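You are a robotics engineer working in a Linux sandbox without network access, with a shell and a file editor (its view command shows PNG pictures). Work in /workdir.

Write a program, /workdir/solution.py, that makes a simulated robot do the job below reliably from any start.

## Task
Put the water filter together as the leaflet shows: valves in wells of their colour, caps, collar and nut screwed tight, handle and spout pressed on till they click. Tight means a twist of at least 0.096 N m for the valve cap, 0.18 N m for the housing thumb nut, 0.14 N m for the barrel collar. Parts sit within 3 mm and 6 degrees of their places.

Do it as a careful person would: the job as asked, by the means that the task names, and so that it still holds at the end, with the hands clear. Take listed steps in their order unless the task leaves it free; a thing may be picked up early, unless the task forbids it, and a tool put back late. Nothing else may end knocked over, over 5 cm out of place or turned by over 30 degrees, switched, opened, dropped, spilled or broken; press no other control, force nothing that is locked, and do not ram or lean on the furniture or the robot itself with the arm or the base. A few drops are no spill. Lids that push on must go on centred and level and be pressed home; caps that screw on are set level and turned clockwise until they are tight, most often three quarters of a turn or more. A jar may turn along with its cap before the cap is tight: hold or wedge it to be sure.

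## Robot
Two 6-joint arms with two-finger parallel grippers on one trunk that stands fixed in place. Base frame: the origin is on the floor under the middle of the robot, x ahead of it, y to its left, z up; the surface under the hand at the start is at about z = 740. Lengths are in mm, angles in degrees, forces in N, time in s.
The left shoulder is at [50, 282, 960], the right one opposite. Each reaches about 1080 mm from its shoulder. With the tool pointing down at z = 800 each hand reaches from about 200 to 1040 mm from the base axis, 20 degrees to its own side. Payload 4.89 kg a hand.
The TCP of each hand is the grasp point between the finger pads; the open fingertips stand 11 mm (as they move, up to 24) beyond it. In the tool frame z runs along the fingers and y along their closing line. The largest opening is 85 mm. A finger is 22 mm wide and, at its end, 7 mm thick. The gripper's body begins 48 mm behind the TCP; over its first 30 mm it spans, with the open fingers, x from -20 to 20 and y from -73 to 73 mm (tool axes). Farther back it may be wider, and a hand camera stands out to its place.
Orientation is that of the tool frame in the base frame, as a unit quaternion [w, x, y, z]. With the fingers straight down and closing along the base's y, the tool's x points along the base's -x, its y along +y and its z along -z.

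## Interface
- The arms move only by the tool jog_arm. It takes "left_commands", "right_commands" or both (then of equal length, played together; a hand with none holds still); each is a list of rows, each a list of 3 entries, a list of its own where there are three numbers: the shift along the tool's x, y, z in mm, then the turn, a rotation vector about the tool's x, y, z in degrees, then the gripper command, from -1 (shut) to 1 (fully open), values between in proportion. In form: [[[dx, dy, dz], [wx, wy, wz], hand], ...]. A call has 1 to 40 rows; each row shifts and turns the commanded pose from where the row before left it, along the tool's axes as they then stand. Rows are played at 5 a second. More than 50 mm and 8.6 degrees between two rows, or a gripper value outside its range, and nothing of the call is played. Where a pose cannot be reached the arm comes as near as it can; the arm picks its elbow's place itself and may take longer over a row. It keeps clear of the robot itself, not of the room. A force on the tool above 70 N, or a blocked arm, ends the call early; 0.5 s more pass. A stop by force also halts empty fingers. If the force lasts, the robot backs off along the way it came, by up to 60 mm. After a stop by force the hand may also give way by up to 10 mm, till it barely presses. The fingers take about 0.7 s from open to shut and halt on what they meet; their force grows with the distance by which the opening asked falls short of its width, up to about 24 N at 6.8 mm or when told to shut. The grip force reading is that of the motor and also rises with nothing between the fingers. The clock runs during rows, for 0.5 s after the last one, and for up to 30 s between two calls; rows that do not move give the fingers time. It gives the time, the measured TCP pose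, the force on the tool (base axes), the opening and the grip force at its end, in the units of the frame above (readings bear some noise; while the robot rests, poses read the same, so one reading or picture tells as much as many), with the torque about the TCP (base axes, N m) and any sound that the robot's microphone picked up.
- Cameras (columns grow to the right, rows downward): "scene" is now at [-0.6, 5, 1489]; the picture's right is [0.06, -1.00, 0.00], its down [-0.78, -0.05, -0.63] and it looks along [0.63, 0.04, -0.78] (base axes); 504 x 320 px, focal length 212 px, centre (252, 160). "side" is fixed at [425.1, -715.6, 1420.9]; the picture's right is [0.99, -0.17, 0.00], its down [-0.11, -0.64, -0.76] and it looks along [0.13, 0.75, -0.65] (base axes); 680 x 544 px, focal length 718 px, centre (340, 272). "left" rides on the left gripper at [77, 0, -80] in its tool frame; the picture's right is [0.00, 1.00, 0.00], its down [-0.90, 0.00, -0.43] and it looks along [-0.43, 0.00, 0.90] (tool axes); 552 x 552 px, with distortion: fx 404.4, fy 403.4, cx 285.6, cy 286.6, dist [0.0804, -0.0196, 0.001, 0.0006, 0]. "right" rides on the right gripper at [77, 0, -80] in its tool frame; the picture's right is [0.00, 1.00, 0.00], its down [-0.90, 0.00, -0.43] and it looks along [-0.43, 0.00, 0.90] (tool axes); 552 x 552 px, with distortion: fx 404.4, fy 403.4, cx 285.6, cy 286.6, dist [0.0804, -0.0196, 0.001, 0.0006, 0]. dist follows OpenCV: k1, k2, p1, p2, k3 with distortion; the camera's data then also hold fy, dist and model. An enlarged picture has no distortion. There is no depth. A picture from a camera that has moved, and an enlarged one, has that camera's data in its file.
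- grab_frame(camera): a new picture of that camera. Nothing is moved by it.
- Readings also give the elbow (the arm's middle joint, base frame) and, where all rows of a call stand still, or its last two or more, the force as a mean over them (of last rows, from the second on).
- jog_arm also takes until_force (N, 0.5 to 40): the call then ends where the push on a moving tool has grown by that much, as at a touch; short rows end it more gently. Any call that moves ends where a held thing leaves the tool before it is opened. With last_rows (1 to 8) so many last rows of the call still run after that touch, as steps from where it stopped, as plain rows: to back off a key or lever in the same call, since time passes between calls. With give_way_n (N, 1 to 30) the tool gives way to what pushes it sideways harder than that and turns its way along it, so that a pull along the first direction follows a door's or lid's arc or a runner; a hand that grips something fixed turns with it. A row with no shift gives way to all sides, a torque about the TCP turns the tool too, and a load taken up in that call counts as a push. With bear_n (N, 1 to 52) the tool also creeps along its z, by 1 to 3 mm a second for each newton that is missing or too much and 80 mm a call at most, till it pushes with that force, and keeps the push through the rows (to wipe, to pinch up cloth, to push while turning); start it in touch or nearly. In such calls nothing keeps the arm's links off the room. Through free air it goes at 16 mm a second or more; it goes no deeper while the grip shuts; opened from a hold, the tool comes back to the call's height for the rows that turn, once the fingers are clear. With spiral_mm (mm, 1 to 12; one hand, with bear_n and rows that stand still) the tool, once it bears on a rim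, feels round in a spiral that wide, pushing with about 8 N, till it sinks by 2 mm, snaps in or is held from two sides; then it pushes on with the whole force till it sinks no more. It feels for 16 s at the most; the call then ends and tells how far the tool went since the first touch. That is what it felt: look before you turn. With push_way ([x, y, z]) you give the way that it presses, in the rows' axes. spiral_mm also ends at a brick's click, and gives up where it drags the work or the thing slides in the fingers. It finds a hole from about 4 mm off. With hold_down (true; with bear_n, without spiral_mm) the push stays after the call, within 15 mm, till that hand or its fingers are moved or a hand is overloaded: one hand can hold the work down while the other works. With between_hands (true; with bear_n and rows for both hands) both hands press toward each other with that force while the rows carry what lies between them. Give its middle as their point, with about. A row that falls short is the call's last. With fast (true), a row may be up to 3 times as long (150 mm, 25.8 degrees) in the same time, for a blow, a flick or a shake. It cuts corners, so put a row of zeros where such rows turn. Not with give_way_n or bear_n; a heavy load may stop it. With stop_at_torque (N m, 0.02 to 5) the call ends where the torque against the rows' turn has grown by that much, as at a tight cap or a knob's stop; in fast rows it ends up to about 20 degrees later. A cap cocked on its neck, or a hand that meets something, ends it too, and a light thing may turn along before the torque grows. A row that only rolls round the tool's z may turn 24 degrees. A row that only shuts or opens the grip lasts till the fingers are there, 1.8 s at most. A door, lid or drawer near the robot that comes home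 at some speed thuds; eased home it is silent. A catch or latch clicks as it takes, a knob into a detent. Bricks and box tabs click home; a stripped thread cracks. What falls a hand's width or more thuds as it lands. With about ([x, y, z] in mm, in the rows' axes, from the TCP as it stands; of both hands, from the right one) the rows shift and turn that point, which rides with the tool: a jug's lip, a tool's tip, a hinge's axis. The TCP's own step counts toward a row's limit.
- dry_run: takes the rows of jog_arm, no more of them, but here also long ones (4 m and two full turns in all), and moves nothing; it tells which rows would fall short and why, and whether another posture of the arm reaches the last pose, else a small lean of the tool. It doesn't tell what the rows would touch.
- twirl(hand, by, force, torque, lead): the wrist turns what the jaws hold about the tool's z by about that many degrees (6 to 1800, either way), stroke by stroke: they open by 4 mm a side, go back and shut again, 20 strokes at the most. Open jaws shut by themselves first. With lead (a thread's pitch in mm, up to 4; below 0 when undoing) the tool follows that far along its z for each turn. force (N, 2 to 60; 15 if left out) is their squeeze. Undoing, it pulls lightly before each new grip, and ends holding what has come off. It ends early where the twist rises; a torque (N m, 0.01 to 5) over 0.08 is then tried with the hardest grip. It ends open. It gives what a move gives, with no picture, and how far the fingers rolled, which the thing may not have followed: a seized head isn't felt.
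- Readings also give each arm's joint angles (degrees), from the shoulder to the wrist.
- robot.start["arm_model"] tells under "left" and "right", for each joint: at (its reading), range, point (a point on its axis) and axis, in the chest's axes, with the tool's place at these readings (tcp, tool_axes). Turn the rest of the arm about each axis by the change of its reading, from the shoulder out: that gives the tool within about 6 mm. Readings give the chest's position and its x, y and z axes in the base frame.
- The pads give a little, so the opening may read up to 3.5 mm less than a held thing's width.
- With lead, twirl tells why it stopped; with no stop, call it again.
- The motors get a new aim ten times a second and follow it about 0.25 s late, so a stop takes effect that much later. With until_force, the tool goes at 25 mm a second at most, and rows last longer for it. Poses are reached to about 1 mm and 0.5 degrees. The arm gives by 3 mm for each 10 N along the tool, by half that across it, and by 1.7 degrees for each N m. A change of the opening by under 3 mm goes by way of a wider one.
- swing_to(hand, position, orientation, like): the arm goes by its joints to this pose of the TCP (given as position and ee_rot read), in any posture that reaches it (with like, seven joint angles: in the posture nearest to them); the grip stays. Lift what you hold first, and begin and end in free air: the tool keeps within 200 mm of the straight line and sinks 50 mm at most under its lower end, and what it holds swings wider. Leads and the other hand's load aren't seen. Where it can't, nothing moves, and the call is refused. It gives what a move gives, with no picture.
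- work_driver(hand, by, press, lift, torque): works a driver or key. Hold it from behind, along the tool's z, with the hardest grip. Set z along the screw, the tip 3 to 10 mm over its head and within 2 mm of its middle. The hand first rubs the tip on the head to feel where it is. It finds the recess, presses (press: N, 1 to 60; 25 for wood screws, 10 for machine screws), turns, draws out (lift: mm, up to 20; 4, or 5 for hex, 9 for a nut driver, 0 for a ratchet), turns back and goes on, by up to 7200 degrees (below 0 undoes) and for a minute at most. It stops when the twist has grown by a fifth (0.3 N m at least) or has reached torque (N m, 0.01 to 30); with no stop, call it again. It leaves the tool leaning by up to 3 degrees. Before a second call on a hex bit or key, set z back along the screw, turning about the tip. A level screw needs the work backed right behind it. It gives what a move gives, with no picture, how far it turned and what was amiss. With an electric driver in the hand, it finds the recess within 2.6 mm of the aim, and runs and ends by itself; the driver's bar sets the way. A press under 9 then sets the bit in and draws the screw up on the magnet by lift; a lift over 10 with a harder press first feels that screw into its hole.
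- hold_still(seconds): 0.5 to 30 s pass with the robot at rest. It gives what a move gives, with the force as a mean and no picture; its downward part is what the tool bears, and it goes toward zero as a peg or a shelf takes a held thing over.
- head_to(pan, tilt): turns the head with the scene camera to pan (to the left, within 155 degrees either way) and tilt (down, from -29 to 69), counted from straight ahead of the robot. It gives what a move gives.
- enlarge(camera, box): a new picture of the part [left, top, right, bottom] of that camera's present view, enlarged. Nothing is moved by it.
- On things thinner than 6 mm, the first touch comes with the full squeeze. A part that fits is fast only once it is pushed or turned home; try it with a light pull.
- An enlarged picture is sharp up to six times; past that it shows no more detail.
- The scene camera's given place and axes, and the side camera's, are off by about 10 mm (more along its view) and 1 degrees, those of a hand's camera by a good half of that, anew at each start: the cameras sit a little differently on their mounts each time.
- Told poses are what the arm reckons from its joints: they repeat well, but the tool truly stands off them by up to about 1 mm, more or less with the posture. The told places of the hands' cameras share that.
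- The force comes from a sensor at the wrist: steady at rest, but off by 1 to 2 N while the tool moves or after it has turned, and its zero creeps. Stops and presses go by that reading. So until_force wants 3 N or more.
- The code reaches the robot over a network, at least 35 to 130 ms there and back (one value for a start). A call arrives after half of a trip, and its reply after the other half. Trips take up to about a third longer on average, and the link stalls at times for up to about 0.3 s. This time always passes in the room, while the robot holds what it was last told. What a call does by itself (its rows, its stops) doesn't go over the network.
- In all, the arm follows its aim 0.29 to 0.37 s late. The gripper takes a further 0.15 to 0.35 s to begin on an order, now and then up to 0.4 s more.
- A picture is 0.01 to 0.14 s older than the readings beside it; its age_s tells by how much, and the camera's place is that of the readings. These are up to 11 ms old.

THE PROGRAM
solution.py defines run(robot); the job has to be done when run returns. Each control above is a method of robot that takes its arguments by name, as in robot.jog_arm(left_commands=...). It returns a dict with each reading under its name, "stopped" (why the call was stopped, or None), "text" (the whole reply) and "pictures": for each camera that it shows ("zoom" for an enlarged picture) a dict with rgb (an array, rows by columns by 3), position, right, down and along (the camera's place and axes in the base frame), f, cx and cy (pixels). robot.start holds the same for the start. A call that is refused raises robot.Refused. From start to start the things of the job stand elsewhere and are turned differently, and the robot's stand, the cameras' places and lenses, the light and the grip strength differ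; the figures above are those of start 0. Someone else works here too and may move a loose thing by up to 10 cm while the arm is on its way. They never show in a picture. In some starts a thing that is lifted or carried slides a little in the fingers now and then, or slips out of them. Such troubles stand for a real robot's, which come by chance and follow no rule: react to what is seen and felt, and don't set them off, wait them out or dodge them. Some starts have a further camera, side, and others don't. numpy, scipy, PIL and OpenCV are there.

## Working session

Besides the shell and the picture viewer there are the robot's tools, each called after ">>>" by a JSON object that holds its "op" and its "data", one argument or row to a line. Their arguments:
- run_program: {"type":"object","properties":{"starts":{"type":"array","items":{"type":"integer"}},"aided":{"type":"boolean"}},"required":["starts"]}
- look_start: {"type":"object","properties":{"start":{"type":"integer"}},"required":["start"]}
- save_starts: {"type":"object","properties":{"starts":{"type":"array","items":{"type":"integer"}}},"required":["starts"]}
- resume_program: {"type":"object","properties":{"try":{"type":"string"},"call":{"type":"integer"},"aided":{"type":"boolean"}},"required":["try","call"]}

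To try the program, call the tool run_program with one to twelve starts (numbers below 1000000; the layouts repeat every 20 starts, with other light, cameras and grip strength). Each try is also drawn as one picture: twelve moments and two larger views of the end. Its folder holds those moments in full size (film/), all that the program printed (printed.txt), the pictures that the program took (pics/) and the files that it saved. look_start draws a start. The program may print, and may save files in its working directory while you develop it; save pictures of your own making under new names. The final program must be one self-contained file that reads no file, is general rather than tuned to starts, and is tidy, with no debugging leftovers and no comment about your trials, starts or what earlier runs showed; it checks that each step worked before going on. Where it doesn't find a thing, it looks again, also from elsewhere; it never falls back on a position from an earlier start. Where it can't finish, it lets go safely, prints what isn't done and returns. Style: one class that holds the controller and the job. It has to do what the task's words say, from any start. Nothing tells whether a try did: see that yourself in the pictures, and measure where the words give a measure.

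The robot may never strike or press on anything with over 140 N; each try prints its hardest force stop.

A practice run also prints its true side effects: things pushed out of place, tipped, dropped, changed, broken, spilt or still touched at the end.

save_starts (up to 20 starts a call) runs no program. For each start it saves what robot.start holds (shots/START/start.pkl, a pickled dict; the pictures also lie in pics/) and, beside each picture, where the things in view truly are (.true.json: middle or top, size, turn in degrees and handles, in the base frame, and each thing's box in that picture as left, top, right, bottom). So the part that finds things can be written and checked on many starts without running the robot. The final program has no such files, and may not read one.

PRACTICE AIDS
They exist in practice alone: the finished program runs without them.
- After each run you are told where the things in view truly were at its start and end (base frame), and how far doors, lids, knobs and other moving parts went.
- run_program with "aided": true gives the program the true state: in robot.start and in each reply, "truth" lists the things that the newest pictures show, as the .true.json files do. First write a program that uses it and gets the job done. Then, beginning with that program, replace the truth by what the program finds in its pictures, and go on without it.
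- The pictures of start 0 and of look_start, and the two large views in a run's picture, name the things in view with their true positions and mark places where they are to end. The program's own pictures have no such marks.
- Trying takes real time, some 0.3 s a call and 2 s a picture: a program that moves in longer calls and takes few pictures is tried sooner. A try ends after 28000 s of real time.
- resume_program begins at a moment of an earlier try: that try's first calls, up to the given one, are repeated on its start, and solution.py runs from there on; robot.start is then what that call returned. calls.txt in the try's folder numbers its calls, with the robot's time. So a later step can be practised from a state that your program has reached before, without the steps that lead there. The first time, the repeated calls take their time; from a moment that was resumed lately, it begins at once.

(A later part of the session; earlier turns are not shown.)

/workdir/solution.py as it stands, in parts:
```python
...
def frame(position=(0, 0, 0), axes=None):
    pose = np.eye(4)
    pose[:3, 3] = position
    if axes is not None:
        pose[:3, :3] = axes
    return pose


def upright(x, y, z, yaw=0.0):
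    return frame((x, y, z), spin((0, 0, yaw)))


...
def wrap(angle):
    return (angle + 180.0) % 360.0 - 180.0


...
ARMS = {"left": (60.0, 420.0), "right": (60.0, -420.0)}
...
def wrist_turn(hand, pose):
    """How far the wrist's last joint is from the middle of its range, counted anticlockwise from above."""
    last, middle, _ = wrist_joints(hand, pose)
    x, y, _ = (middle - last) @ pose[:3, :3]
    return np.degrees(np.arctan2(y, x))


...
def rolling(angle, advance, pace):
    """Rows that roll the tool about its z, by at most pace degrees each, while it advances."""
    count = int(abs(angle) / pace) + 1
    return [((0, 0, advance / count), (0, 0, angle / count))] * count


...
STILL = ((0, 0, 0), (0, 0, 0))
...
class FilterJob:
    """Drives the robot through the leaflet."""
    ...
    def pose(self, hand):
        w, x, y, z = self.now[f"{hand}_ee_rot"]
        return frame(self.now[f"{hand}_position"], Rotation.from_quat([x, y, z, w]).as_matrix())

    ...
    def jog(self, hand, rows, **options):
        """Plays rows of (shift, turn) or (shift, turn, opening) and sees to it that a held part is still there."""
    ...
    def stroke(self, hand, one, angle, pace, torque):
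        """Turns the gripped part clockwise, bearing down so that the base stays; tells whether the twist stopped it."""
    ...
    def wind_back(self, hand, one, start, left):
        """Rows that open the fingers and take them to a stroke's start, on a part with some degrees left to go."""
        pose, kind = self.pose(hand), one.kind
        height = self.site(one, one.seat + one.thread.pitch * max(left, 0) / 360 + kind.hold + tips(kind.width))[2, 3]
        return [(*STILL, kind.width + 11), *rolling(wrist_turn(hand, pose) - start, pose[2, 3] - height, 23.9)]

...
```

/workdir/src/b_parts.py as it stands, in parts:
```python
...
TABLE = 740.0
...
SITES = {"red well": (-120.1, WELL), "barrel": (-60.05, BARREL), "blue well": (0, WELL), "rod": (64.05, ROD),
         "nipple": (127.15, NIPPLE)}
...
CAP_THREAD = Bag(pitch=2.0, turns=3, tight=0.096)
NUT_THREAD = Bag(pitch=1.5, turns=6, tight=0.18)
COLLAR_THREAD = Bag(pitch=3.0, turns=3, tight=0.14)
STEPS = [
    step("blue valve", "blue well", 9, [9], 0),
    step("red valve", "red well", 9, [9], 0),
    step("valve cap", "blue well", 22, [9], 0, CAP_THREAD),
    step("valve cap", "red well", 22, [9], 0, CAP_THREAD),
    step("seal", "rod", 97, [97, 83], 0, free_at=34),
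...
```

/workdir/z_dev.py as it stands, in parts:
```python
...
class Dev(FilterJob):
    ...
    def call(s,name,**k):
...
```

>>> {"op": "run_program", "data": {
  "starts": [215,205],
  "aided": true
}}

```text
start 215: the program ran to its end; ended at 302 s after 164 calls; force stops 0; side effects: none; picture: runs/025_start215/film.png
truly, at the start (base frame, mm): filter base middle [607.0, -25.0, 801.0], turned -90.0 degrees; red valve middle [414.0, 83.0, 751.0], turned 125.0 degrees; blue valve middle [490.0, -54.0, 751.0], turned 56.0 degrees; seal middle [466.0, -111.0, 760.0], turned -88.0 degrees; seal middle [469.0, -181.0, 760.0], turned -88.0 degrees; carbon core middle [598.0, 165.0, 775.0], turned -33.0 degrees; ceramic element middle [700.0, -100.0, 775.0], turned -96.0 degrees; filter housing middle [552.0, -250.0, 782.0], turned -76.0 degrees; piston middle [667.0, 218.0, 806.0], turned -73.0 degrees; valve cap middle [703.0, 67.0, 753.0], turned 129.0 degrees; valve cap middle [467.0, 227.0, 753.0], turned -151.0 degrees; housing thumb nut middle [659.0, -236.0, 747.0], turned 100.0 degrees; barrel collar middle [490.0, 162.0, 748.0], turned -171.0 degrees; pump handle middle [485.0, 82.0, 756.0], turned -179.0 degrees; spout middle [415.0, -294.0, 771.0], turned -7.0 degrees; piston stand middle [667.0, 218.0, 752.0], turned -73.0 degrees
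truly, at the end (base frame, mm): filter base middle [607.0, -25.0, 801.0], turned -90.0 degrees; red valve middle [414.0, 83.0, 751.0], turned 125.0 degrees; blue valve middle [490.0, -54.0, 751.0], turned 56.0 degrees; seal middle [466.0, -111.0, 760.0], turned -88.0 degrees; seal middle [469.0, -181.0, 760.0], turned -88.0 degrees; carbon core middle [598.0, 165.0, 775.0], turned -33.0 degrees; ceramic element middle [700.0, -100.0, 775.0], turned -96.0 degrees; filter housing middle [552.0, -250.0, 782.0], turned -76.0 degrees; piston middle [667.0, 218.0, 806.0], turned -73.0 degrees; valve cap middle [703.0, 67.0, 753.0], turned 129.0 degrees; valve cap middle [467.0, 227.0, 753.0], turned -151.0 degrees; housing thumb nut middle [607.0, -96.0, 857.0], turned 70.0 degrees; barrel collar middle [490.0, 162.0, 748.0], turned -171.0 degrees; pump handle middle [485.0, 82.0, 756.0], turned -179.0 degrees; spout middle [415.0, -294.0, 771.0], turned -7.0 degrees; seal rest middle [468.0, -146.0, 753.0], turned -88.0 degrees
done 0 301.6

start 205: the program ran to its end; ended at 268 s after 147 calls; force stops 0; side effects: none; picture: runs/025_start205/film.png
truly, at the start (base frame, mm): filter base middle [444.0, 46.0, 801.0], turned -87.0 degrees; red valve middle [357.0, -200.0, 751.0], turned 3.0 degrees; seal middle [319.0, -28.0, 760.0], turned -90.0 degrees; seal middle [319.0, -98.0, 760.0], turned -90.0 degrees; carbon core middle [597.0, 66.0, 775.0], turned -124.0 degrees; ceramic element middle [568.0, -265.0, 775.0], turned -2.0 degrees; filter housing middle [543.0, 149.0, 782.0], turned 145.0 degrees; piston middle [524.0, 323.0, 806.0], turned -60.0 degrees; valve cap middle [606.0, 249.0, 753.0], turned -124.0 degrees; valve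 cap middle [272.0, 164.0, 753.0], turned 107.0 degrees; housing thumb nut middle [348.0, 189.0, 747.0], turned -72.0 degrees; barrel collar middle [423.0, 489.0, 748.0], turned -106.0 degrees; pump handle middle [313.0, 266.0, 756.0], turned 156.0 degrees; spout middle [413.0, 272.0, 771.0], turned 151.0 degrees; piston stand middle [524.0, 324.0, 752.0], turned -60.0 degrees; leaflet middle [769.0, -1.0, 873.0], turned -90.0 degrees
truly, at the end (base frame, mm): filter base middle [444.0, 46.0, 801.0], turned -87.0 degrees; red valve middle [357.0, -200.0, 751.0], turned 3.0 degrees; seal middle [319.0, -28.0, 760.0], turned -90.0 degrees; seal middle [319.0, -98.0, 760.0], turned -90.0 degrees; carbon core middle [597.0, 66.0, 775.0], turned -124.0 degrees; ceramic element middle [568.0, -265.0, 775.0], turned -2.0 degrees; filter housing middle [543.0, 149.0, 782.0], turned 145.0 degrees; piston middle [524.0, 323.0, 806.0], turned -60.0 degrees; valve cap middle [606.0, 249.0, 753.0], turned -124.0 degrees; valve cap middle [272.0, 164.0, 753.0], turned 107.0 degrees; housing thumb nut middle [447.0, -24.0, 857.0], turned -99.0 degrees; barrel collar middle [423.0, 489.0, 748.0], turned -106.0 degrees; pump handle middle [313.0, 266.0, 756.0], turned 156.0 degrees; spout middle [413.0, 272.0, 771.0], turned 151.0 degrees; seal rest middle [319.0, -63.0, 753.0], turned -90.0 degrees; spout block middle [325.0, 50.0, 751.0], turned -90.0 degrees
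done 0 268.0
```

```bash
cd /workdir && cat runs/025_start*/p.txt
```

```text
held [(-87.0, 740.0), (-99.0, 857.0)] 90.94125068534765
capture [(-87.0, 740.0), (-99.0, 857.0)]
1860 [(-87.0, 740.0), (-99.0, 857.0)] [(-87.0, 740.0), (-39.0, 856.0)]
1560 [(-87.0, 740.0), (-39.0, 856.0)] [(-87.0, 740.0), (21.0, 855.0)]
1260 [(-87.0, 740.0), (21.0, 855.0)] [(-87.0, 740.0), (80.0, 854.0)]
960 [(-87.0, 740.0), (80.0, 854.0)] [(-87.0, 740.0), (140.0, 853.0)]
660 [(-87.0, 740.0), (140.0, 853.0)] [(-87.0, 740.0), (-160.0, 852.0)]
360 [(-87.0, 740.0), (-160.0, 852.0)] [(-87.0, 740.0), (-100.0, 851.0)]
60 [(-87.0, 740.0), (-100.0, 851.0)] [(-87.0, 740.0), (-40.0, 850.0)]
40 [(-87.0, 740.0), (-40.0, 850.0)] [(-87.0, 740.0), (-60.0, 850.0)]
[(-87.0, 740.0), (-60.0, 850.0)] [(-87.0, 740.0), (-99.0, 850.0)] [0.02, 0.03, 0.03, 0.08, 0.1, 0.14, 0.17, 0.17, 0.08, 0.19, 0.23, 0.27, 0.5, 0.43, 0.39] [0.2, 0.1, -0.1]
[(-87.0, 740.0), (-99.0, 850.0)] [(-87.0, 740.0), (-99.0, 850.0)] [0.31, 0.24, 0.17, 0.15, 0.41, 0.49, 0.42, 0.32, 0.24, 0.21, 0.09, 0.27, 0.51, 0.46, 0.37] [0.1, 0.0, 0.8]
[(-87.0, 740.0), (-99.0, 850.0)] [(-87.0, 740.0), (-100.0, 850.0)] [0.29, 0.23, 0.15, 0.13, 0.43, 0.5, 0.33, 0.35, 0.26, 0.17, 0.08, 0.28, 0.53, 0.44, 0.4] [0.0, -0.2, -0.2]
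held [(-90.0, 740.0), (70.0, 857.0)] 91.03219106080314
capture [(-90.0, 740.0), (70.0, 857.0)]
1860 [(-90.0, 740.0), (70.0, 857.0)] [(-90.0, 740.0), (129.0, 856.0)]
1560 [(-90.0, 740.0), (129.0, 856.0)] [(-90.0, 740.0), (-171.0, 855.0)]
1260 [(-90.0, 740.0), (-171.0, 855.0)] [(-90.0, 740.0), (-111.0, 854.0)]
960 [(-90.0, 740.0), (-111.0, 854.0)] [(-90.0, 740.0), (-51.0, 853.0)]
660 [(-90.0, 740.0), (-51.0, 853.0)] [(-90.0, 740.0), (9.0, 852.0)]
360 [(-90.0, 740.0), (9.0, 852.0)] [(-90.0, 740.0), (69.0, 851.0)]
60 [(-90.0, 740.0), (69.0, 851.0)] [(-90.0, 740.0), (129.0, 850.0)]
40 [(-90.0, 740.0), (129.0, 850.0)] [(-90.0, 740.0), (109.0, 850.0)]
[(-90.0, 740.0), (109.0, 850.0)] [(-90.0, 740.0), (69.0, 850.0)] [0.01, 0.02, 0.05, 0.07, 0.1, 0.15, 0.17, 0.24, 0.25, 0.25, 0.2, 0.11, 0.13, 0.39, 0.55] [0.1, 0.0, -0.1]
[(-90.0, 740.0), (70.0, 850.0)] [(-90.0, 740.0), (69.0, 850.0)] [0.41, 0.35, 0.25, 0.15, 0.07, 0.31, 0.61, 0.47, 0.33, 0.27, 0.19, 0.09, 0.2, 0.46, 0.51] [-0.1, 0.1, 0.6]
[(-90.0, 740.0), (70.0, 850.0)] [(-90.0, 740.0), (69.0, 850.0)] [0.44, 0.31, 0.22, 0.17, 0.06, 0.31, 0.57, 0.47, 0.41, 0.29, 0.22, 0.11, 0.21, 0.43, 0.54] [-0.2, 0.7, -0.1]
```

```bash
cd /workdir && sed -n '/===== housing thumb/,/#328/p' runs/019_start215/log.txt | cut -c1-220; grep -n -B8 -A3 "move<screw" runs/025_start215/log.txt | cut -c1-200; grep -n -B3 -A3 grab runs/025_start215/calls.txt | sed -n '/^6[0-9]/,/^7[0-9]/p' | head -30
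```

```text
===== housing thumb nut rod
plan right housing thumb nut [ 659.  -235.9  740. ] tilt 0 aim -28 head -0 cost 6.4 open 46 lean 0 w 30
#314 632.4 r move<travel<pick 7 [ 659.7 -236.4  954.4]  F [-2.0, 0.6, 1.1] T [-0.01, -0.24, -0.03] w 85.1 0.1 j6 24.7 
  pic 68 pick
#316 634.4 r move<pick<pick 6 [ 659.  -235.9  803.1]  F [-2.0, 0.4, 1.7] T [0.02, -0.26, -0.03] w 46.5 0.0 j6 24.7 
  pic 69 pick
  fit pick [-0.33 -0.42 -0.    0.    0.    0.02] m 0.57 sh 1.00
#318 637.0 r move<pick<pick 9 [ 658.7 -235.8  769. ]  F [0.0, 0.0, -0.6] T [0.0, 0.0, 0.0] w 46.5 0.0 j6 24.7 
#319 638.5 r grip<pick<pick 1 [ 658.7 -235.8  769.1]  F [-0.1, 0.2, -0.8] T [-0.02, 0.0, 0.0] w 30.0 44.1 j6 24.8 
#320 640.2 r move<fetch 5 [ 658.6 -235.9  794.2] L[140.7  52.9  -0.9] F [0.2, 0.1, -1.3] T [-0.01, 0.03, -0.01] w 30.0 43.3 j6 24.7 
#321 643.3 r move<travel<offer 12 [ 54.69   7.94 175.1 ] L[ -9.3   8.3 120. ] F [2.1, -1.0, -2.3] T [0.06, 0.28, 0.01] w 30.0 43.8 j6 -30.8 
  pic 70 offer
  hold [ 0.07  0.39 -0.1 ] [-0.  0.  0.]
  fit offer [-0.07 -0.6   0.   -0.    0.   -0.  ] m 0.82 sh 0.67
#323 644.9 r move<offer 3 [ 64.11  -0.06 160.3 ] L[ -0.   -0.  105.3] F [2.1, -0.5, -1.8] T [-0.01, 0.29, 0.02] w 30.0 43.7 j6 -31.4 
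#324 646.1 r sink<lower<insert 3 [ 64.01  -0.06 155.  ] L[ -0.1  -0.  100. ] F [-0.1, -0.6, -0.8] T [0.07, -0.03, -0.01] w 30.0 44.0 j6 -31.4 
#325 648.2 r sink<lower<insert 7 [ 64.11   0.14 146.2 ] L[ 0.   0.2 91.2] F [-0.5, 0.1, 0.5] T [0.02, -0.12, -0.01] w 30.0 44.2 j6 -31.3 stopped in row 7 (right hand): the force on the tool changed by as much as was aske
#326 649.9 r grip<screw 1 [ 64.11   0.14 146.2 ]  F [-0.3, -0.1, 0.4] T [0.03, -0.05, -0.01] w 40.9 0.1 j6 -31.3 
#327 651.2 r move<screw 3 [ 64.11   0.14 146.2 ]  F [-0.2, 0.0, 0.3] T [0.01, -0.03, 0.0] w 40.9 0.0 j6 -31.3 
#328 654.5 r screw<persist 8 [ 63.71   0.04 148.9 ]  F [1.6, -0.2, -1.6] T [-0.06, 0.18, 0.03] w 29.7 43.5 j6 -160.0 
79-#66 151.2 r move<offer 3 [ 63.57   0.27 158.7 ] L[ -0.1   0.7 104.6] F [-0.6, 0.5, -0.4] T [-0.03, -0.08, -0.02] w 30.0 43.8 j6 68.9 
80-#67 152.5 r sink<lower<insert 3 [ 63.47   0.18 154.6 ] L[ -0.2   0.6 100.5] F [0.0, 0.0, -0.3] T [0.0, 0.0, 0.0] w 30.0 43.6 j6 68.9 
81-#68 153.3 r settle<insert 1 [ 63.47   0.18 154.6 ] L[ -0.2   0.6 100.5] F [0.0, 0.1, -0.2] T [-0.01, -0.01, 0.01] w 30.0 43.6 j6 68.9 
82-#69 154.2 r settle<insert 1 [ 64.07  -0.93 154.4 ] L[  0.4  -0.5 100.3] F [0.4, 0.2, -0.3] T [-0.02, 0.07, 0.0] w 30.0 43.9 j6 68.9 
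83-#70 155.1 r settle<insert 1 [ 63.97  -0.93 154.3 ] L[  0.3  -0.5 100.2] F [0.0, -0.1, -0.4] T [0.02, -0.01, 0.0] w 30.0 43.9 j6 68.9 
84-#71 156.0 r settle<insert 1 [ 63.27   0.08 154.  ] L[-0.4  0.5 99.9] F [0.0, -0.3, -0.2] T [0.04, 0.01, 0.0] w 30.0 43.8 j6 68.9 
85-#72 158.1 r sink<lower<insert 7 [ 63.67  -0.23 145.1 ] L[-0.   0.2 91. ] F [-2.5, -1.3, -0.2] T [-0.04, -0.08, -0.02] w 30.0 43.6 j6 68.9 
86-#73 159.4 r grip<screw 1 [ 63.67  -0.23 145.1 ]  F [-0.1, 0.7, -0.1] T [-0.1, -0.01, -0.01] w 40.9 0.1 j6 68.9 
87:#74 160.7 r move<screw 3 [ 63.77  -0.13 146.2 ]  F [0.1, 0.4, -0.6] T [-0.06, 0.02, 0.0] w 40.9 0.0 j6 68.9 
88-#75 164.8 r screw<persist 12 [ 64.17   0.47 148.2 ]  F [3.1, -3.4, -2.9] T [-0.05, 0.47, 0.07] w 29.7 43.3 j6 -150.5 
89-#76 168.8 r stroke<screw 16 [ 63.87   0.37 147.  ]  F [-4.7, 2.0, 4.7] T [-0.04, -0.61, -0.04] w 29.7 44.0 j6 149.9 
90-#77 174.0 r screw<persist 15 [ 64.07   0.17 147.1 ]  F [-0.6, -2.8, 0.6] T [-0.01, -0.02, 0.03] w 29.7 43.6 j6 -149.9 
60-60 140.8 s enlarge
61-61 143.4 s jog_arm
--
70-70 155.1 s jog_arm
```

```bash
cd /workdir && sed -i 's/NUT_THREAD = Bag(pitch=1.5,/NUT_THREAD = Bag(pitch=1.25,/' src/b_parts.py && cat > z_nut.py <<'E'

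def P(*a,**k): print(*a,file=open('p.txt','a'),**k)
def run(robot):
    robot.start['pictures']={x:robot.grab_frame(camera=x)['pictures'][x] for x in ARMS};s=FilterJob(robot)
    s.h=h=min(ARMS,key=lambda h:s.pose(h)[2,3]);p=s.pose(h)
    one=STEPS[9]
    def yaw(): return ' | '.join(f"{x['name'][-4:]} {x['yaw']:.0f} {x['foot_top_z'][0]:.0f} {x['centre'][2]:.0f} {x['foot_top_z'][1]:.0f} t{x['tilt']}" for x in robot.grab_frame(camera=h)['truth'] if x['name'] in (one.name,'filter housing'))
    s.base=upright(p[0,3],p[1,3],TABLE,-90)@frame((-SITES[one.site][0],0,0));s.opening[h]=41
    P('capture',yaw())
    left=2160;start,span=150,300
    while left>370:
        s.jog(h,s.wind_back(h,one,start,left)+[(*STILL,0)])
        s.stroke(h,one,min(span,left-40),23.9,.6);left-=start-wrist_turn(h,s.pose(h));P(round(left),yaw())
    for n,a in ((15,20),(12,10),(20,5),(20,5)):
        s.jog(h,s.wind_back(h,one,start,left)+[(*STILL,0)])
        for i in range(n):
            r=s.jog(h,[((0,0,0),(0,0,a)),((0,0,a/360*1.25),(0,0,0)),STILL],stop_at_torque=1.0);left-=a
            P(round(left),r[h+'_ft_torque'][2],r[h+'_force'][2],r[h+'_position'][2],yaw(),s.sounds)
    P('undo')
    s.jog(h,s.wind_back(h,one,0,0)+[(*STILL,0)])
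    for i in range(32):
        r=s.jog(h,[((0,0,0),(0,0,-5)),STILL,STILL],stop_at_torque=1.0)
        P(r[h+'_ft_torque'][2],r[h+'_force'][2],r[h+'_position'][2],yaw(),s.sounds)
E
cat src/*.py z_dev.py z_nut.py > solution.py
```

```text
(no output)
```

>>> {"op": "resume_program", "data": {
  "try": "019_start215",
  "call": 327,
  "aided": true
}}

```text
start 215: the program ran to its end; ended at 857 s after 224 calls; force stops 0; side effects: pump nut is still touched; picture: runs/026_start215/film.png
truly, at the start (base frame, mm): filter base middle [607.0, -25.0, 801.0], turned -90.0 degrees; red valve middle [414.0, 83.0, 751.0], turned 125.0 degrees; blue valve middle [490.0, -54.0, 751.0], turned 56.0 degrees; seal middle [466.0, -111.0, 760.0], turned -88.0 degrees; seal middle [469.0, -181.0, 760.0], turned -88.0 degrees; carbon core middle [598.0, 165.0, 775.0], turned -33.0 degrees; ceramic element middle [700.0, -100.0, 775.0], turned -96.0 degrees; filter housing middle [552.0, -250.0, 782.0], turned -76.0 degrees; piston middle [667.0, 218.0, 806.0], turned -73.0 degrees; valve cap middle [703.0, 67.0, 753.0], turned 129.0 degrees; valve cap middle [467.0, 227.0, 753.0], turned -151.0 degrees; housing thumb nut middle [659.0, -236.0, 747.0], turned 100.0 degrees; barrel collar middle [490.0, 162.0, 748.0], turned -171.0 degrees; pump handle middle [485.0, 82.0, 756.0], turned -179.0 degrees; spout middle [415.0, -294.0, 771.0], turned -7.0 degrees; piston stand middle [667.0, 218.0, 752.0], turned -73.0 degrees
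truly, at the end (base frame, mm): filter base middle [607.0, -25.0, 801.0], turned -90.0 degrees; filter housing middle [606.0, -97.0, 808.0], turned -30.0 degrees; piston middle [667.0, 218.0, 806.0], turned -73.0 degrees; valve cap middle [607.0, 88.0, 780.0], turned 98.0 degrees; valve cap middle [606.0, -32.0, 780.0], turned 19.0 degrees; housing thumb nut middle [606.0, -96.0, 857.0], turned -170.0 degrees; barrel collar middle [490.0, 162.0, 748.0], turned -171.0 degrees; pump handle middle [485.0, 82.0, 756.0], turned -179.0 degrees; spout middle [415.0, -294.0, 771.0], turned -7.0 degrees; seal rest middle [468.0, -146.0, 753.0], turned -88.0 degrees; spout block middle [475.0, 0.0, 751.0], turned -90.0 degrees; leaflet middle [926.0, 32.0, 873.0], turned -90.0 degrees; piston stand middle [667.0, 218.0, 752.0], turned -73.0 degrees
```

>>> {"op": "resume_program", "data": {
  "try": "025_start215",
  "call": 74,
  "aided": true
}}

```text
start 215: the program ran to its end; ended at 370 s after 224 calls; force stops 0; side effects: pump nut is still touched; picture: runs/027_start215/film.png
truly, at the start (base frame, mm): filter base middle [607.0, -25.0, 801.0], turned -90.0 degrees; red valve middle [414.0, 83.0, 751.0], turned 125.0 degrees; blue valve middle [490.0, -54.0, 751.0], turned 56.0 degrees; seal middle [466.0, -111.0, 760.0], turned -88.0 degrees; seal middle [469.0, -181.0, 760.0], turned -88.0 degrees; carbon core middle [598.0, 165.0, 775.0], turned -33.0 degrees; ceramic element middle [700.0, -100.0, 775.0], turned -96.0 degrees; filter housing middle [552.0, -250.0, 782.0], turned -76.0 degrees; piston middle [667.0, 218.0, 806.0], turned -73.0 degrees; valve cap middle [703.0, 67.0, 753.0], turned 129.0 degrees; valve cap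 middle [467.0, 227.0, 753.0], turned -151.0 degrees; housing thumb nut middle [659.0, -236.0, 747.0], turned 100.0 degrees; barrel collar middle [490.0, 162.0, 748.0], turned -171.0 degrees; pump handle middle [485.0, 82.0, 756.0], turned -179.0 degrees; spout middle [415.0, -294.0, 771.0], turned -7.0 degrees; piston stand middle [667.0, 218.0, 752.0], turned -73.0 degrees
truly, at the end (base frame, mm): filter base middle [607.0, -25.0, 801.0], turned -90.0 degrees; red valve middle [414.0, 83.0, 751.0], turned 125.0 degrees; blue valve middle [490.0, -54.0, 751.0], turned 56.0 degrees; seal middle [466.0, -111.0, 760.0], turned -88.0 degrees; seal middle [469.0, -181.0, 760.0], turned -88.0 degrees; carbon core middle [598.0, 165.0, 775.0], turned -33.0 degrees; ceramic element middle [700.0, -100.0, 775.0], turned -96.0 degrees; filter housing middle [552.0, -250.0, 782.0], turned -76.0 degrees; piston middle [667.0, 218.0, 806.0], turned -73.0 degrees; valve cap middle [703.0, 67.0, 753.0], turned 129.0 degrees; valve cap middle [467.0, 227.0, 753.0], turned -151.0 degrees; housing thumb nut middle [606.0, -96.0, 858.0], turned -136.0 degrees; barrel collar middle [490.0, 162.0, 748.0], turned -171.0 degrees; pump handle middle [485.0, 82.0, 756.0], turned -179.0 degrees; spout middle [415.0, -294.0, 771.0], turned -7.0 degrees; seal rest middle [468.0, -146.0, 753.0], turned -88.0 degrees
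```

```bash
cd /workdir && paste <(sed 's/ \[\]$//; s/ nut//; s/sing//;s/ t0//g' runs/026_start215/p.txt) <(sed 's/ \[\]$//; s/ nut//;s/ t0//g' runs/027_start215/p.txt)
```

```text
capture  -27 766 808 850 |  169 857 865 872	capture sing -76 740 782 823 |  70 857 865 872
1860  -27 766 808 850 |  -131 856 864 871	1860 sing -76 740 782 823 |  129 856 864 871
1560  -27 766 808 850 |  -70 855 863 870	1560 sing -76 740 782 823 |  -171 855 863 870
1260  -27 766 808 850 |  -10 854 862 869	1260 sing -76 740 782 823 |  -113 854 862 869
960  -27 766 808 850 |  50 853 861 868	960 sing -76 740 782 823 |  -54 853 861 868
660  -27 766 808 850 |  110 852 860 867	660 sing -76 740 782 823 |  6 852 860 867
360  -27 766 808 850 |  170 851 859 866	360 sing -76 740 782 823 |  65 851 859 866
340 -0.01 0.0 880.3  -27 766 808 850 |  150 851 858 866	340 -0.01 0.3 879.6 sing -76 740 782 823 |  45 851 858 866
320 0.0 0.1 880.2  -27 766 808 850 |  130 851 858 866	320 0.02 0.2 879.5 sing -76 740 782 823 |  25 851 858 866
300 -0.03 -0.1 880.1  -27 766 808 850 |  110 851 858 866	300 0.0 0.3 879.4 sing -76 740 782 823 |  5 851 858 866
280 -0.02 2.9 880.1  -27 766 808 850 |  90 851 858 866	280 -0.01 0.4 879.3 sing -76 740 782 823 |  -15 851 858 866
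260 0.01 3.0 880.0  -27 766 808 850 |  70 851 858 866	260 0.0 0.1 879.3 sing -76 740 782 823 |  -35 851 858 866
240 0.04 2.8 879.9  -27 766 808 850 |  50 851 858 866	240 -0.01 0.2 879.4 sing -76 740 782 823 |  -55 851 858 866
220 0.03 3.3 879.8  -27 766 808 850 |  30 851 858 866	220 0.01 0.6 879.3 sing -76 740 782 823 |  -75 851 858 866
200 0.02 3.1 879.8  -27 766 808 850 |  10 850 858 865	200 0.01 0.4 879.3 sing -76 740 782 823 |  -95 850 858 865
180 0.02 3.4 879.7  -27 766 808 850 |  -10 850 858 865	180 0.01 -0.1 879.2 sing -76 740 782 823 |  -115 850 858 865
160 0.03 3.4 879.6  -27 766 808 850 |  -30 850 858 865	160 0.01 1.1 879.1 sing -76 740 782 823 |  -135 850 858 865
140 0.02 2.6 879.6  -27 766 808 850 |  -50 850 858 865	140 0.02 0.3 878.9 sing -76 740 782 823 |  -155 850 858 865
120 0.01 3.8 879.5  -27 766 808 850 |  -70 850 858 865	120 0.03 1.6 878.8 sing -76 740 782 823 |  -175 850 858 865
100 0.03 2.8 879.4  -27 766 808 850 |  -90 850 858 865	100 0.01 -0.1 878.7 sing -76 740 782 823 |  165 850 858 865
80 0.02 2.5 879.4  -27 766 808 850 |  -110 850 858 865	80 0.03 0.1 878.6 sing -76 740 782 823 |  145 850 858 865
60 0.02 3.6 879.3  -27 766 808 850 |  -130 850 857 865	60 0.03 0.6 878.6 sing -76 740 782 823 |  125 850 857 865
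50 0.01 0.2 878.7  -27 766 808 850 |  -140 850 857 865	50 0.01 0.1 878.0 sing -76 740 782 823 |  115 850 857 865
40 0.04 0.0 878.6  -27 766 808 850 |  -150 850 857 865	40 0.04 -0.5 878.0 sing -76 740 782 823 |  105 850 857 865
30 0.03 0.3 878.6  -27 766 808 850 |  -160 850 857 865	30 0.04 0.5 877.9 sing -76 740 782 823 |  95 850 857 865
20 0.06 -0.2 878.6  -27 766 808 850 |  -170 850 857 865	20 0.14 0.2 877.9 sing -76 740 782 823 |  85 850 857 865
10 0.06 0.2 878.5  -27 766 808 850 |  180 850 857 865	10 0.22 0.4 877.9 sing -76 740 782 823 |  75 850 857 865
0 0.07 0.1 878.5  -28 766 808 850 |  170 850 857 865	0 0.57 0.2 877.8 sing -76 740 782 823 |  70 850 857 865
-10 0.08 0.3 878.5  -28 766 808 850 |  160 850 857 865	-10 0.24 -0.5 878.0 sing -76 740 782 823 |  70 850 857 865
-20 0.09 0.5 878.4  -28 766 808 850 |  150 850 857 865	-20 -0.02 0.1 877.9 sing -76 740 782 823 |  70 850 857 865
-30 0.1 -0.2 878.4  -28 766 808 850 |  140 850 857 865	-30 0.62 0.6 877.8 sing -76 740 782 823 |  70 850 857 865
-40 0.2 1.2 878.4  -29 766 808 850 |  130 850 857 865	-40 0.28 -0.2 877.8 sing -76 740 782 823 |  70 850 857 865
-50 0.11 0.0 878.3  -29 766 808 850 |  127 850 857 865	-50 0.02 0.6 877.8 sing -76 740 782 823 |  70 850 857 865
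-60 0.14 -0.1 878.4  -30 766 808 850 |  124 850 857 865	-60 0.63 -0.4 877.7 sing -76 740 782 823 |  69 850 857 865
-65 0.15 1.1 879.4  -30 766 808 850 |  119 850 857 865	-65 0.38 0.1 879.0 sing -76 740 782 823 |  70 850 857 865
-70 0.25 0.0 879.4  -31 766 808 850 |  115 850 857 865	-70 0.27 0.3 878.9 sing -76 740 782 823 |  70 850 857 865
-75 0.23 0.9 879.4  -31 766 808 850 |  110 850 857 865	-75 0.16 -0.2 878.9 sing -76 740 782 823 |  70 850 857 865
-80 0.33 0.3 879.3  -32 766 808 850 |  106 850 857 865	-80 0.1 0.4 878.9 sing -76 740 782 823 |  70 850 857 865
-85 0.43 1.0 879.3  -32 766 808 850 |  102 850 857 865	-85 0.44 0.3 878.9 sing -76 740 782 823 |  70 850 857 865
-90 0.43 -0.2 879.3  -33 766 808 850 |  98 850 857 865	-90 0.5 0.4 878.9 sing -76 740 782 823 |  69 850 857 865
-95 0.34 1.8 879.3  -34 766 808 850 |  97 850 857 865	-95 0.42 0.1 878.9 sing -76 740 782 823 |  69 850 857 865
-100 0.28 0.0 879.2  -34 766 808 850 |  96 850 857 865	-100 0.28 -0.3 878.8 sing -76 740 782 823 |  70 850 857 865
-105 0.24 -0.2 879.2  -34 766 808 850 |  96 850 857 865	-105 0.17 0.5 878.8 sing -76 740 782 823 |  70 850 857 865
-110 0.12 0.9 879.2  -34 766 808 850 |  96 850 857 865	-110 0.07 -0.2 878.8 sing -76 740 782 823 |  70 850 857 865
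-115 0.14 0.2 879.2  -34 766 808 850 |  96 850 857 865	-115 0.39 -0.1 878.9 sing -76 740 782 823 |  69 850 857 865
-120 0.36 0.8 879.2  -35 766 808 850 |  95 850 857 865	-120 0.52 0.1 878.9 sing -76 740 782 823 |  69 850 857 865
-125 0.43 1.1 879.2  -35 766 808 850 |  95 850 857 865	-125 0.35 -0.5 878.9 sing -76 740 782 823 |  69 850 857 865
-130 0.28 0.0 879.1  -36 766 808 850 |  94 850 857 865	-130 0.28 0.4 878.8 sing -76 740 782 823 |  69 850 857 865
-135 0.3 1.3 879.1  -36 766 808 850 |  93 850 857 865	-135 0.13 -0.4 878.8 sing -76 740 782 823 |  70 850 857 865
-140 0.17 -0.1 879.0  -36 766 808 850 |  93 850 857 865	-140 0.09 -0.1 879.0 sing -76 740 782 823 |  70 850 857 865
-145 0.01 0.1 879.0  -36 766 808 850 |  93 850 857 865	-145 0.42 0.6 879.1 sing -76 740 782 823 |  69 850 857 865
-150 0.25 0.7 879.0  -36 766 808 850 |  93 850 857 865	-150 0.5 -0.6 879.1 sing -76 740 782 823 |  69 850 857 865
-155 0.31 0.6 879.0  -37 766 808 850 |  92 850 857 865	-155 0.41 0.0 879.2 sing -76 740 782 823 |  69 850 857 865
-160 0.43 1.3 879.0  -37 766 808 850 |  91 850 857 865	-160 0.26 0.4 879.4 sing -76 740 782 823 |  69 850 857 865
-165 0.34 0.3 879.1  -38 766 808 850 |  91 850 857 865	-165 0.42 2.9 879.7 sing -76 740 782 823 |  69 850 857 865
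-170 0.4 0.2 879.0  -38 766 808 850 |  90 850 857 865	-170 0.29 2.5 879.5 sing -76 740 782 823 |  69 850 857 865
-175 0.33 0.2 879.0  -39 766 808 850 |  90 850 857 865	-175 0.17 3.1 879.3 sing -76 740 782 823 |  69 850 857 865
-180 0.25 -0.1 879.0  -39 766 808 850 |  89 850 857 865	-180 0.07 1.4 879.2 sing -76 740 782 823 |  69 850 857 865
-185 0.19 0.2 878.9  -39 766 808 850 |  89 850 857 865	-185 0.39 -0.7 879.2 sing -76 740 782 823 |  69 850 857 865
-190 0.04 0.6 878.9  -39 766 808 850 |  89 850 857 865	-190 0.54 0.2 879.2 sing -76 740 782 823 |  69 850 857 865
-195 0.31 0.1 878.9  -39 766 808 850 |  89 850 857 865	-195 0.41 0.2 879.2 sing -76 740 782 823 |  69 850 857 865
-200 0.46 0.9 878.9  -40 766 808 850 |  88 850 857 865	-200 0.25 0.3 879.2 sing -76 740 782 823 |  69 850 857 865
-205 0.33 -0.2 878.7  -40 766 808 850 |  87 850 857 865	-205 0.18 -0.1 879.2 sing -76 740 782 823 |  69 850 857 865
-210 0.26 1.7 878.7  -40 766 808 850 |  87 850 857 865	-210 0.06 0.0 879.2 sing -76 740 782 823 |  69 850 857 865
-215 0.22 0.1 878.7  -40 766 808 850 |  87 850 857 865	-215 0.4 -0.1 879.2 sing -76 740 782 823 |  69 850 857 865
-220 0.1 0.0 878.7  -40 766 808 850 |  87 850 857 865	-220 0.56 0.2 879.2 sing -76 740 782 823 |  69 850 857 865
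-225 0.15 0.6 878.7  -40 766 808 850 |  87 850 857 865	-225 0.37 0.3 879.1 sing -76 740 782 823 |  69 850 857 865
-230 0.38 -0.2 878.7  -41 766 808 850 |  86 850 857 865	-230 0.25 0.2 879.1 sing -76 740 782 823 |  69 850 857 865
-235 0.36 -0.2 878.6  -41 766 808 850 |  86 850 857 865	-235 0.17 0.0 879.1 sing -76 740 782 823 |  69 850 857 865
-240 0.29 0.5 878.6  -41 766 808 850 |  85 850 857 865	-240 0.05 0.3 879.1 sing -76 740 782 823 |  69 850 857 865
-245 0.22 -0.2 878.6  -42 766 808 850 |  85 850 857 865	-245 0.37 -0.1 879.1 sing -76 740 782 823 |  69 850 857 865
-250 0.17 0.8 878.5  -42 766 808 850 |  85 850 857 865	-250 0.54 0.5 879.1 sing -76 740 782 823 |  69 850 857 865
-255 0.08 0.9 878.5  -42 766 808 850 |  85 850 857 865	-255 0.37 -0.2 878.8 sing -76 740 782 823 |  69 850 857 865
-260 0.31 -0.3 878.5  -42 766 808 850 |  85 850 857 865	-260 0.28 0.1 878.8 sing -76 740 782 823 |  69 850 857 865
undo	undo
-0.28 0.6 879.4  -41 766 808 850 |  85 850 857 865	-0.17 0.1 878.8 sing -76 740 782 823 |  70 850 857 865
-0.07 0.0 879.3  -41 766 808 850 |  86 850 857 865	-0.21 -0.1 878.8 sing -76 740 782 823 |  73 850 857 865
-0.08 0.2 879.3  -41 766 808 850 |  86 850 857 865	-0.18 -0.2 878.9 sing -76 740 782 823 |  78 850 857 865
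0.01 -0.3 879.3  -41 766 808 850 |  86 850 857 865	-0.13 0.3 878.9 sing -76 740 782 823 |  84 850 857 865
-0.17 0.3 879.2  -41 766 808 850 |  87 850 857 865	-0.12 0.0 878.9 sing -76 740 782 823 |  89 850 857 865
-0.41 0.5 879.2  -40 766 808 850 |  87 850 857 865	-0.04 0.1 878.9 sing -76 740 782 823 |  93 850 857 865
-0.32 0.1 879.1  -39 766 808 850 |  88 850 857 865	-0.01 0.1 878.9 sing -76 740 782 823 |  99 850 857 865
-0.13 0.4 879.1  -39 766 808 850 |  89 850 857 865	-0.03 -0.4 878.9 sing -76 740 782 823 |  104 850 857 865
-0.16 0.1 879.1  -39 766 808 850 |  90 850 857 865	-0.03 0.4 879.0 sing -76 740 782 823 |  109 850 857 865
-0.11 -0.6 879.0  -39 766 808 850 |  90 850 857 865	-0.01 -0.2 879.0 sing -76 740 782 823 |  114 850 857 865
-0.07 0.8 879.1  -38 766 808 850 |  90 850 857 865	-0.02 -0.1 879.0 sing -76 740 782 823 |  119 850 857 865
-0.36 0.2 879.0  -38 766 808 850 |  91 850 857 865	-0.03 0.1 879.0 sing -76 740 782 823 |  124 850 857 865
-0.32 1.2 879.0  -37 766 808 850 |  94 850 857 865	-0.01 -0.3 879.0 sing -76 740 782 823 |  129 850 857 865
-0.32 -0.4 879.0  -37 766 808 850 |  99 850 857 865	-0.02 0.4 879.0 sing -76 740 782 823 |  134 850 857 865
-0.27 0.4 879.0  -36 766 808 850 |  104 850 857 865	-0.02 -0.2 879.1 sing -76 740 782 823 |  139 850 858 865
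-0.2 0.0 879.1  -35 766 808 850 |  109 850 857 865	-0.03 -0.1 879.1 sing -76 740 782 823 |  144 850 858 865
-0.19 -0.1 879.1  -35 766 808 850 |  114 850 857 865	-0.01 0.4 879.1 sing -76 740 782 823 |  149 850 858 865
-0.13 0.7 879.1  -34 766 808 850 |  119 850 857 865	-0.01 0.1 879.1 sing -76 740 782 823 |  153 850 858 865
-0.13 0.6 879.1  -34 766 808 850 |  124 850 857 865	-0.02 -0.5 879.1 sing -76 740 782 823 |  159 850 858 865
-0.13 -0.1 879.1  -33 766 808 850 |  129 850 857 865	-0.02 0.5 879.1 sing -76 740 782 823 |  164 850 858 865
-0.1 0.2 879.1  -33 766 808 850 |  134 850 857 865	-0.02 -0.5 879.2 sing -76 740 782 823 |  169 850 858 865
-0.11 0.0 879.1  -32 766 808 850 |  139 850 857 865	-0.03 0.3 879.2 sing -76 740 782 823 |  174 850 858 865
-0.05 0.8 879.2  -32 766 808 850 |  144 850 857 865	-0.02 0.2 879.2 sing -76 740 782 823 |  178 850 858 865
-0.13 0.3 879.2  -31 766 808 850 |  149 850 857 865	-0.01 -0.3 879.2 sing -76 740 782 823 |  -176 850 858 865
-0.08 0.0 879.2  -31 766 808 850 |  154 850 857 865	-0.02 0.0 879.2 sing -76 740 782 823 |  -171 850 858 865
-0.07 -0.5 879.2  -31 766 808 850 |  159 850 857 865	-0.03 0.2 879.3 sing -76 740 782 823 |  -166 850 858 865
-0.07 0.4 879.2  -31 766 808 850 |  164 850 857 865	-0.02 1.0 879.3 sing -76 740 782 823 |  -162 850 858 865
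-0.08 0.7 879.2  -30 766 808 850 |  169 850 857 865	-0.03 2.0 879.3 sing -76 740 782 823 |  -156 850 858 865
-0.08 0.3 879.3  -30 766 808 850 |  175 850 857 865	-0.03 2.7 879.3 sing -76 740 782 823 |  -151 850 858 865
-0.07 -0.2 879.3  -30 766 808 850 |  179 850 857 865	-0.02 2.3 879.3 sing -76 740 782 823 |  -146 850 858 865
-0.04 0.0 879.3  -30 766 808 850 |  -176 850 857 865	-0.04 2.8 879.3 sing -76 740 782 823 |  -141 850 858 865
-0.07 -0.6 879.3  -30 766 808 850 |  -170 850 857 865	-0.03 2.5 879.3 sing -76 740 782 823 |  -136 850 858 865
```

```bash
cd /workdir && sed -n '/===== housing thumb/,/===== piston/p' runs/019_start209/log.txt | grep "move<screw" | cut -c1-100; cat > z_nut.py <<'E'

def P(*a,**k): print(*a,file=open('p.txt','a'),**k)
def run(robot):
    robot.start['pictures']={x:robot.grab_frame(camera=x)['pictures'][x] for x in ARMS};s=FilterJob(robot)
    s.h=h=min(ARMS,key=lambda h:s.pose(h)[2,3]);p=s.pose(h)
    one=STEPS[9]
    def yaw():
        t={x['name']:x for x in robot.grab_frame(camera=h)['truth']};b=t['filter base']
        return np.array([t[one.name]['yaw']-b['yaw'],t['filter housing']['yaw']-b['yaw'],b['yaw'],*b['centre'][:2]])
    s.base=upright(p[0,3],p[1,3],TABLE,-90)@frame((-SITES[one.site][0],0,0));s.opening[h]=41
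    y0=yaw();Y=lambda:wrap(y0-yaw())
    left=2160;start,span=150,300
    while left>50:
        s.jog(h,s.wind_back(h,one,start,left)+[(*STILL,0)])
        s.stroke(h,one,min(span,left-40),23.9,.6);left-=start-wrist_turn(h,s.pose(h));P(round(left),Y())
    for depth,push in ((0,0),(0,0),(0,0),(0,0),(2.5,0),(2.5,0),(0,-.6),(0,-1.2),(0,-1.2),(0,0)):
        s.jog(h,s.wind_back(h,one,start,0)+[((0,0,depth),(0,0,0)),(*STILL,0),((0,0,push),(0,0,0))]);T=[];F=[]
        for i in range(15):
            r=s.jog(h,[((0,0,0),(0,0,4)),STILL],stop_at_torque=1.0)
            T.append(r[h+'_ft_torque'][2]);F.append(r[h+'_force'][2])
        s.jog(h,[((0,0,-push),(0,0,0)),(*STILL,41),((0,0,-depth),(0,0,0))])
        P(depth,push,Y(),T,'Fz %.1f'%np.mean(F),s.sounds)
    r=s.call('twirl',hand=h,by=90,force=60,torque=.5);P('twirl',Y(),r['stopped'],r[h+'_grip_force'])
E
cat src/*.py z_dev.py z_nut.py > solution.py
```

```text
#301 605.4 r move<screw 3 [ 64.82   0.13 146.4 ]  F [0.4, -0.5, 0.2] T [0.07, 0.06, 0.0] w 41.1 0.1 
```

>>> {"op": "resume_program", "data": {
  "try": "019_start209",
  "call": 301,
  "aided": true
}}

```text
start 209: the program ran to its end; ended at 900 s after 209 calls; force stops 0; side effects: none; picture: runs/028_start209/film.png
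truly, at the start (base frame, mm): filter base middle [514.0, -44.0, 801.0], turned -92.0 degrees; red valve middle [415.0, 92.0, 751.0], turned -47.0 degrees; blue valve middle [633.0, -250.0, 751.0], turned -159.0 degrees; seal middle [356.0, -160.0, 760.0], turned -67.0 degrees; seal middle [383.0, -224.0, 760.0], turned -67.0 degrees; carbon core middle [438.0, -90.0, 775.0], turned -26.0 degrees; ceramic element middle [629.0, -175.0, 775.0], turned -157.0 degrees; filter housing middle [653.0, 6.0, 782.0], turned 163.0 degrees; piston middle [448.0, 225.0, 806.0], turned -92.0 degrees; valve cap middle [363.0, 48.0, 753.0], turned 17.0 degrees; valve cap middle [432.0, 142.0, 753.0], turned 105.0 degrees; housing thumb nut middle [478.0, -298.0, 747.0], turned 165.0 degrees; barrel collar middle [363.0, 298.0, 748.0], turned 176.0 degrees; pump handle middle [619.0, -83.0, 756.0], turned -169.0 degrees; spout middle [353.0, 118.0, 771.0], turned 180.0 degrees; piston stand middle [448.0, 225.0, 752.0], turned -92.0 degrees
truly, at the end (base frame, mm): filter base middle [513.0, -46.0, 801.0], turned -92.0 degrees; red valve middle [517.0, 67.0, 777.0], turned -40.0 degrees; blue valve middle [513.0, -53.0, 777.0], turned -92.0 degrees; seal middle [511.0, -117.0, 843.0], turned -58.0 degrees; seal middle [511.0, -117.0, 768.0], turned 7.0 degrees; carbon core middle [510.0, -117.0, 806.0], turned -7.0 degrees; ceramic element middle [510.0, -117.0, 806.0], turned -129.0 degrees; filter housing middle [511.0, -117.0, 808.0], turned -151.0 degrees; piston middle [448.0, 225.0, 806.0], turned -92.0 degrees; valve cap middle [512.0, -53.0, 780.0], turned 85.0 degrees; valve cap middle [517.0, 67.0, 780.0], turned 23.0 degrees; housing thumb nut middle [510.0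, -117.0, 857.0], turned 142.0 degrees; barrel collar middle [363.0, 298.0, 748.0], turned 176.0 degrees; pump handle middle [619.0, -83.0, 756.0], turned -169.0 degrees; spout middle [353.0, 118.0, 771.0], turned 180.0 degrees; spout block middle [375.0, -50.0, 751.0], turned -90.0 degrees
```

```bash
cd /workdir && cat runs/028_start209/p.txt
```

```text
1860 [-61.   0.   0.   0.   0.]
1560 [-121.    0.    0.    0.    0.]
1260 [178.   0.   0.   0.   1.]
960 [118.   0.   0.   0.   1.]
660 [58.  0.  0.  0.  1.]
360 [-2.  0.  0.  0.  1.]
60 [-62.   0.   0.  -1.   1.]
40 [-42.   0.   0.   0.   1.]
0 0 [14.  2.  0.  0.  1.] [0.05, 0.04, 0.05, 0.07, 0.07, 0.08, 0.07, 0.07, 0.1, 0.12, 0.11, 0.11, 0.1, 0.12, 0.12] Fz 0.2 []
0 0 [47.  7.  0. -1.  1.] [0.11, 0.09, 0.0, 0.12, 0.12, 0.15, 0.15, 0.18, 0.17, 0.17, 0.2, 0.2, 0.2, 0.18, 0.16] Fz 0.3 []
0 0 [52.  9.  0. -1.  1.] [0.12, 0.07, 0.05, 0.02, 0.18, 0.22, 0.24, 0.14, 0.14, 0.14, 0.09, 0.0, 0.13, 0.17, 0.2] Fz 0.3 []
0 0 [55. 12.  0. -1.  1.] [0.15, 0.13, 0.13, 0.11, 0.0, 0.16, 0.23, 0.19, 0.18, 0.19, 0.12, 0.06, 0.04, 0.16, 0.24] Fz 0.1 []
2.5 0 [58. 14.  0. -1.  1.] [0.2, 0.14, 0.15, 0.12, 0.02, 0.02, 0.19, 0.25, 0.18, 0.18, 0.14, 0.14, 0.05, 0.01, 0.19] Fz 0.4 []
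2.5 0 [61. 16.  0. -1.  1.] [0.25, 0.23, 0.18, 0.14, 0.15, 0.1, -0.01, 0.21, 0.23, 0.21, 0.18, 0.14, 0.13, 0.03, 0.01] Fz 0.3 []
0 -0.6 [64. 18.  0. -1.  1.] [0.18, 0.22, 0.19, 0.15, 0.18, 0.12, 0.01, 0.01, 0.21, 0.26, 0.18, 0.18, 0.15, 0.13, 0.08] Fz 0.1 []
0 -1.2 [67. 19.  0. -1.  1.] [0.04, 0.21, 0.26, 0.22, 0.14, 0.15, 0.11, 0.05, 0.05, 0.24, 0.26, 0.2, 0.17, 0.16, 0.08] Fz -1.0 []
0 -1.2 [69. 21.  0. -1.  1.] [-0.01, 0.14, 0.25, 0.19, 0.22, 0.15, 0.12, 0.09, 0.02, 0.18, 0.29, 0.22, 0.18, 0.13, 0.12] Fz -0.9 []
0 0 [71. 22.  0. -1.  1.] [0.08, 0.01, 0.24, 0.23, 0.22, 0.21, 0.14, 0.08, 0.08, 0.07, 0.24, 0.26, 0.21, 0.18, 0.15] Fz 0.3 []
twirl [71. 22.  0. -1.  1.] None 0.0
```

```bash
cd /workdir && cat > z_nut.py <<'E'

def P(*a,**k): print(*a,file=open('p.txt','a'),**k)
def run(robot):
    robot.start['pictures']={x:robot.grab_frame(camera=x)['pictures'][x] for x in ARMS};s=FilterJob(robot)
    s.h=h=min(ARMS,key=lambda h:s.pose(h)[2,3]);p=s.pose(h)
    one=STEPS[9]
    def yaw():
        t={x['name']:x for x in robot.grab_frame(camera=h)['truth']};b=t['filter base']
        return t[one.name]['yaw']-b['yaw'],t[one.name]['centre'][2]
    s.base=upright(p[0,3],p[1,3],TABLE,-90)@frame((-SITES[one.site][0],0,0));s.opening[h]=41
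    y0=yaw()[0]
    left=2160;start,span=150,300
    while left>130:
        s.jog(h,s.wind_back(h,one,start,left)+[(*STILL,0)])
        s.stroke(h,one,min(span,left-120),23.9,.6);left-=start-wrist_turn(h,s.pose(h))
    for push in (0,4,8):
        s.jog(h,s.wind_back(h,one,start,120)+[(*STILL,0),((0,0,push),(0,0,0))]);T=[]
        for i in range(18):
            r=s.jog(h,[((0,0,0),(0,0,8)),STILL]+([((0,0,0),(0,0,0.01))] if 0 else []),stop_at_torque=1.0);y=yaw()
            T.append(f"{wrap(y0-y[0]):.0f}:{r[h+'_ft_torque'][2]}/{r[h+'_force'][2]:.0f}/{y[1]-850:.0f}")
            if r[h+'_ft_torque'][2]>.45: break
        P(push,' '.join(T))
        s.jog(h,s.wind_back(h,one,0,0)+[(*STILL,0)])
        for k in range(2): s.jog(h,rolling(-120-wrap(y0-yaw()[0]),0,10))
E
cat src/*.py z_dev.py z_nut.py > solution.py
```

```text
(no output)
```

>>> {"op": "resume_program", "data": {
  "try": "025_start215",
  "call": 74,
  "aided": true
}}

```text
start 215: the program ran to its end; ended at 309 s after 131 calls; force stops 0; side effects: pump nut is still touched; picture: runs/029_start215/film.png
truly, at the start (base frame, mm): filter base middle [607.0, -25.0, 801.0], turned -90.0 degrees; red valve middle [414.0, 83.0, 751.0], turned 125.0 degrees; blue valve middle [490.0, -54.0, 751.0], turned 56.0 degrees; seal middle [466.0, -111.0, 760.0], turned -88.0 degrees; seal middle [469.0, -181.0, 760.0], turned -88.0 degrees; carbon core middle [598.0, 165.0, 775.0], turned -33.0 degrees; ceramic element middle [700.0, -100.0, 775.0], turned -96.0 degrees; filter housing middle [552.0, -250.0, 782.0], turned -76.0 degrees; piston middle [667.0, 218.0, 806.0], turned -73.0 degrees; valve cap middle [703.0, 67.0, 753.0], turned 129.0 degrees; valve cap middle [467.0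, 227.0, 753.0], turned -151.0 degrees; housing thumb nut middle [659.0, -236.0, 747.0], turned 100.0 degrees; barrel collar middle [490.0, 162.0, 748.0], turned -171.0 degrees; pump handle middle [485.0, 82.0, 756.0], turned -179.0 degrees; spout middle [415.0, -294.0, 771.0], turned -7.0 degrees; piston stand middle [667.0, 218.0, 752.0], turned -73.0 degrees
truly, at the end (base frame, mm): filter base middle [607.0, -25.0, 801.0], turned -90.0 degrees; red valve middle [414.0, 83.0, 751.0], turned 125.0 degrees; blue valve middle [490.0, -54.0, 751.0], turned 56.0 degrees; seal middle [466.0, -111.0, 760.0], turned -88.0 degrees; seal middle [469.0, -181.0, 760.0], turned -88.0 degrees; carbon core middle [598.0, 165.0, 775.0], turned -33.0 degrees; ceramic element middle [700.0, -100.0, 775.0], turned -96.0 degrees; filter housing middle [552.0, -250.0, 782.0], turned -76.0 degrees; piston middle [667.0, 218.0, 806.0], turned -73.0 degrees; valve cap middle [703.0, 67.0, 753.0], turned 129.0 degrees; valve cap middle [467.0, 227.0, 753.0], turned -151.0 degrees; housing thumb nut middle [606.0, -96.0, 858.0], turned -170.0 degrees; barrel collar middle [490.0, 162.0, 748.0], turned -171.0 degrees; pump handle middle [485.0, 82.0, 756.0], turned -179.0 degrees; spout middle [415.0, -294.0, 771.0], turned -7.0 degrees; seal rest middle [468.0, -146.0, 753.0], turned -88.0 degrees
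```

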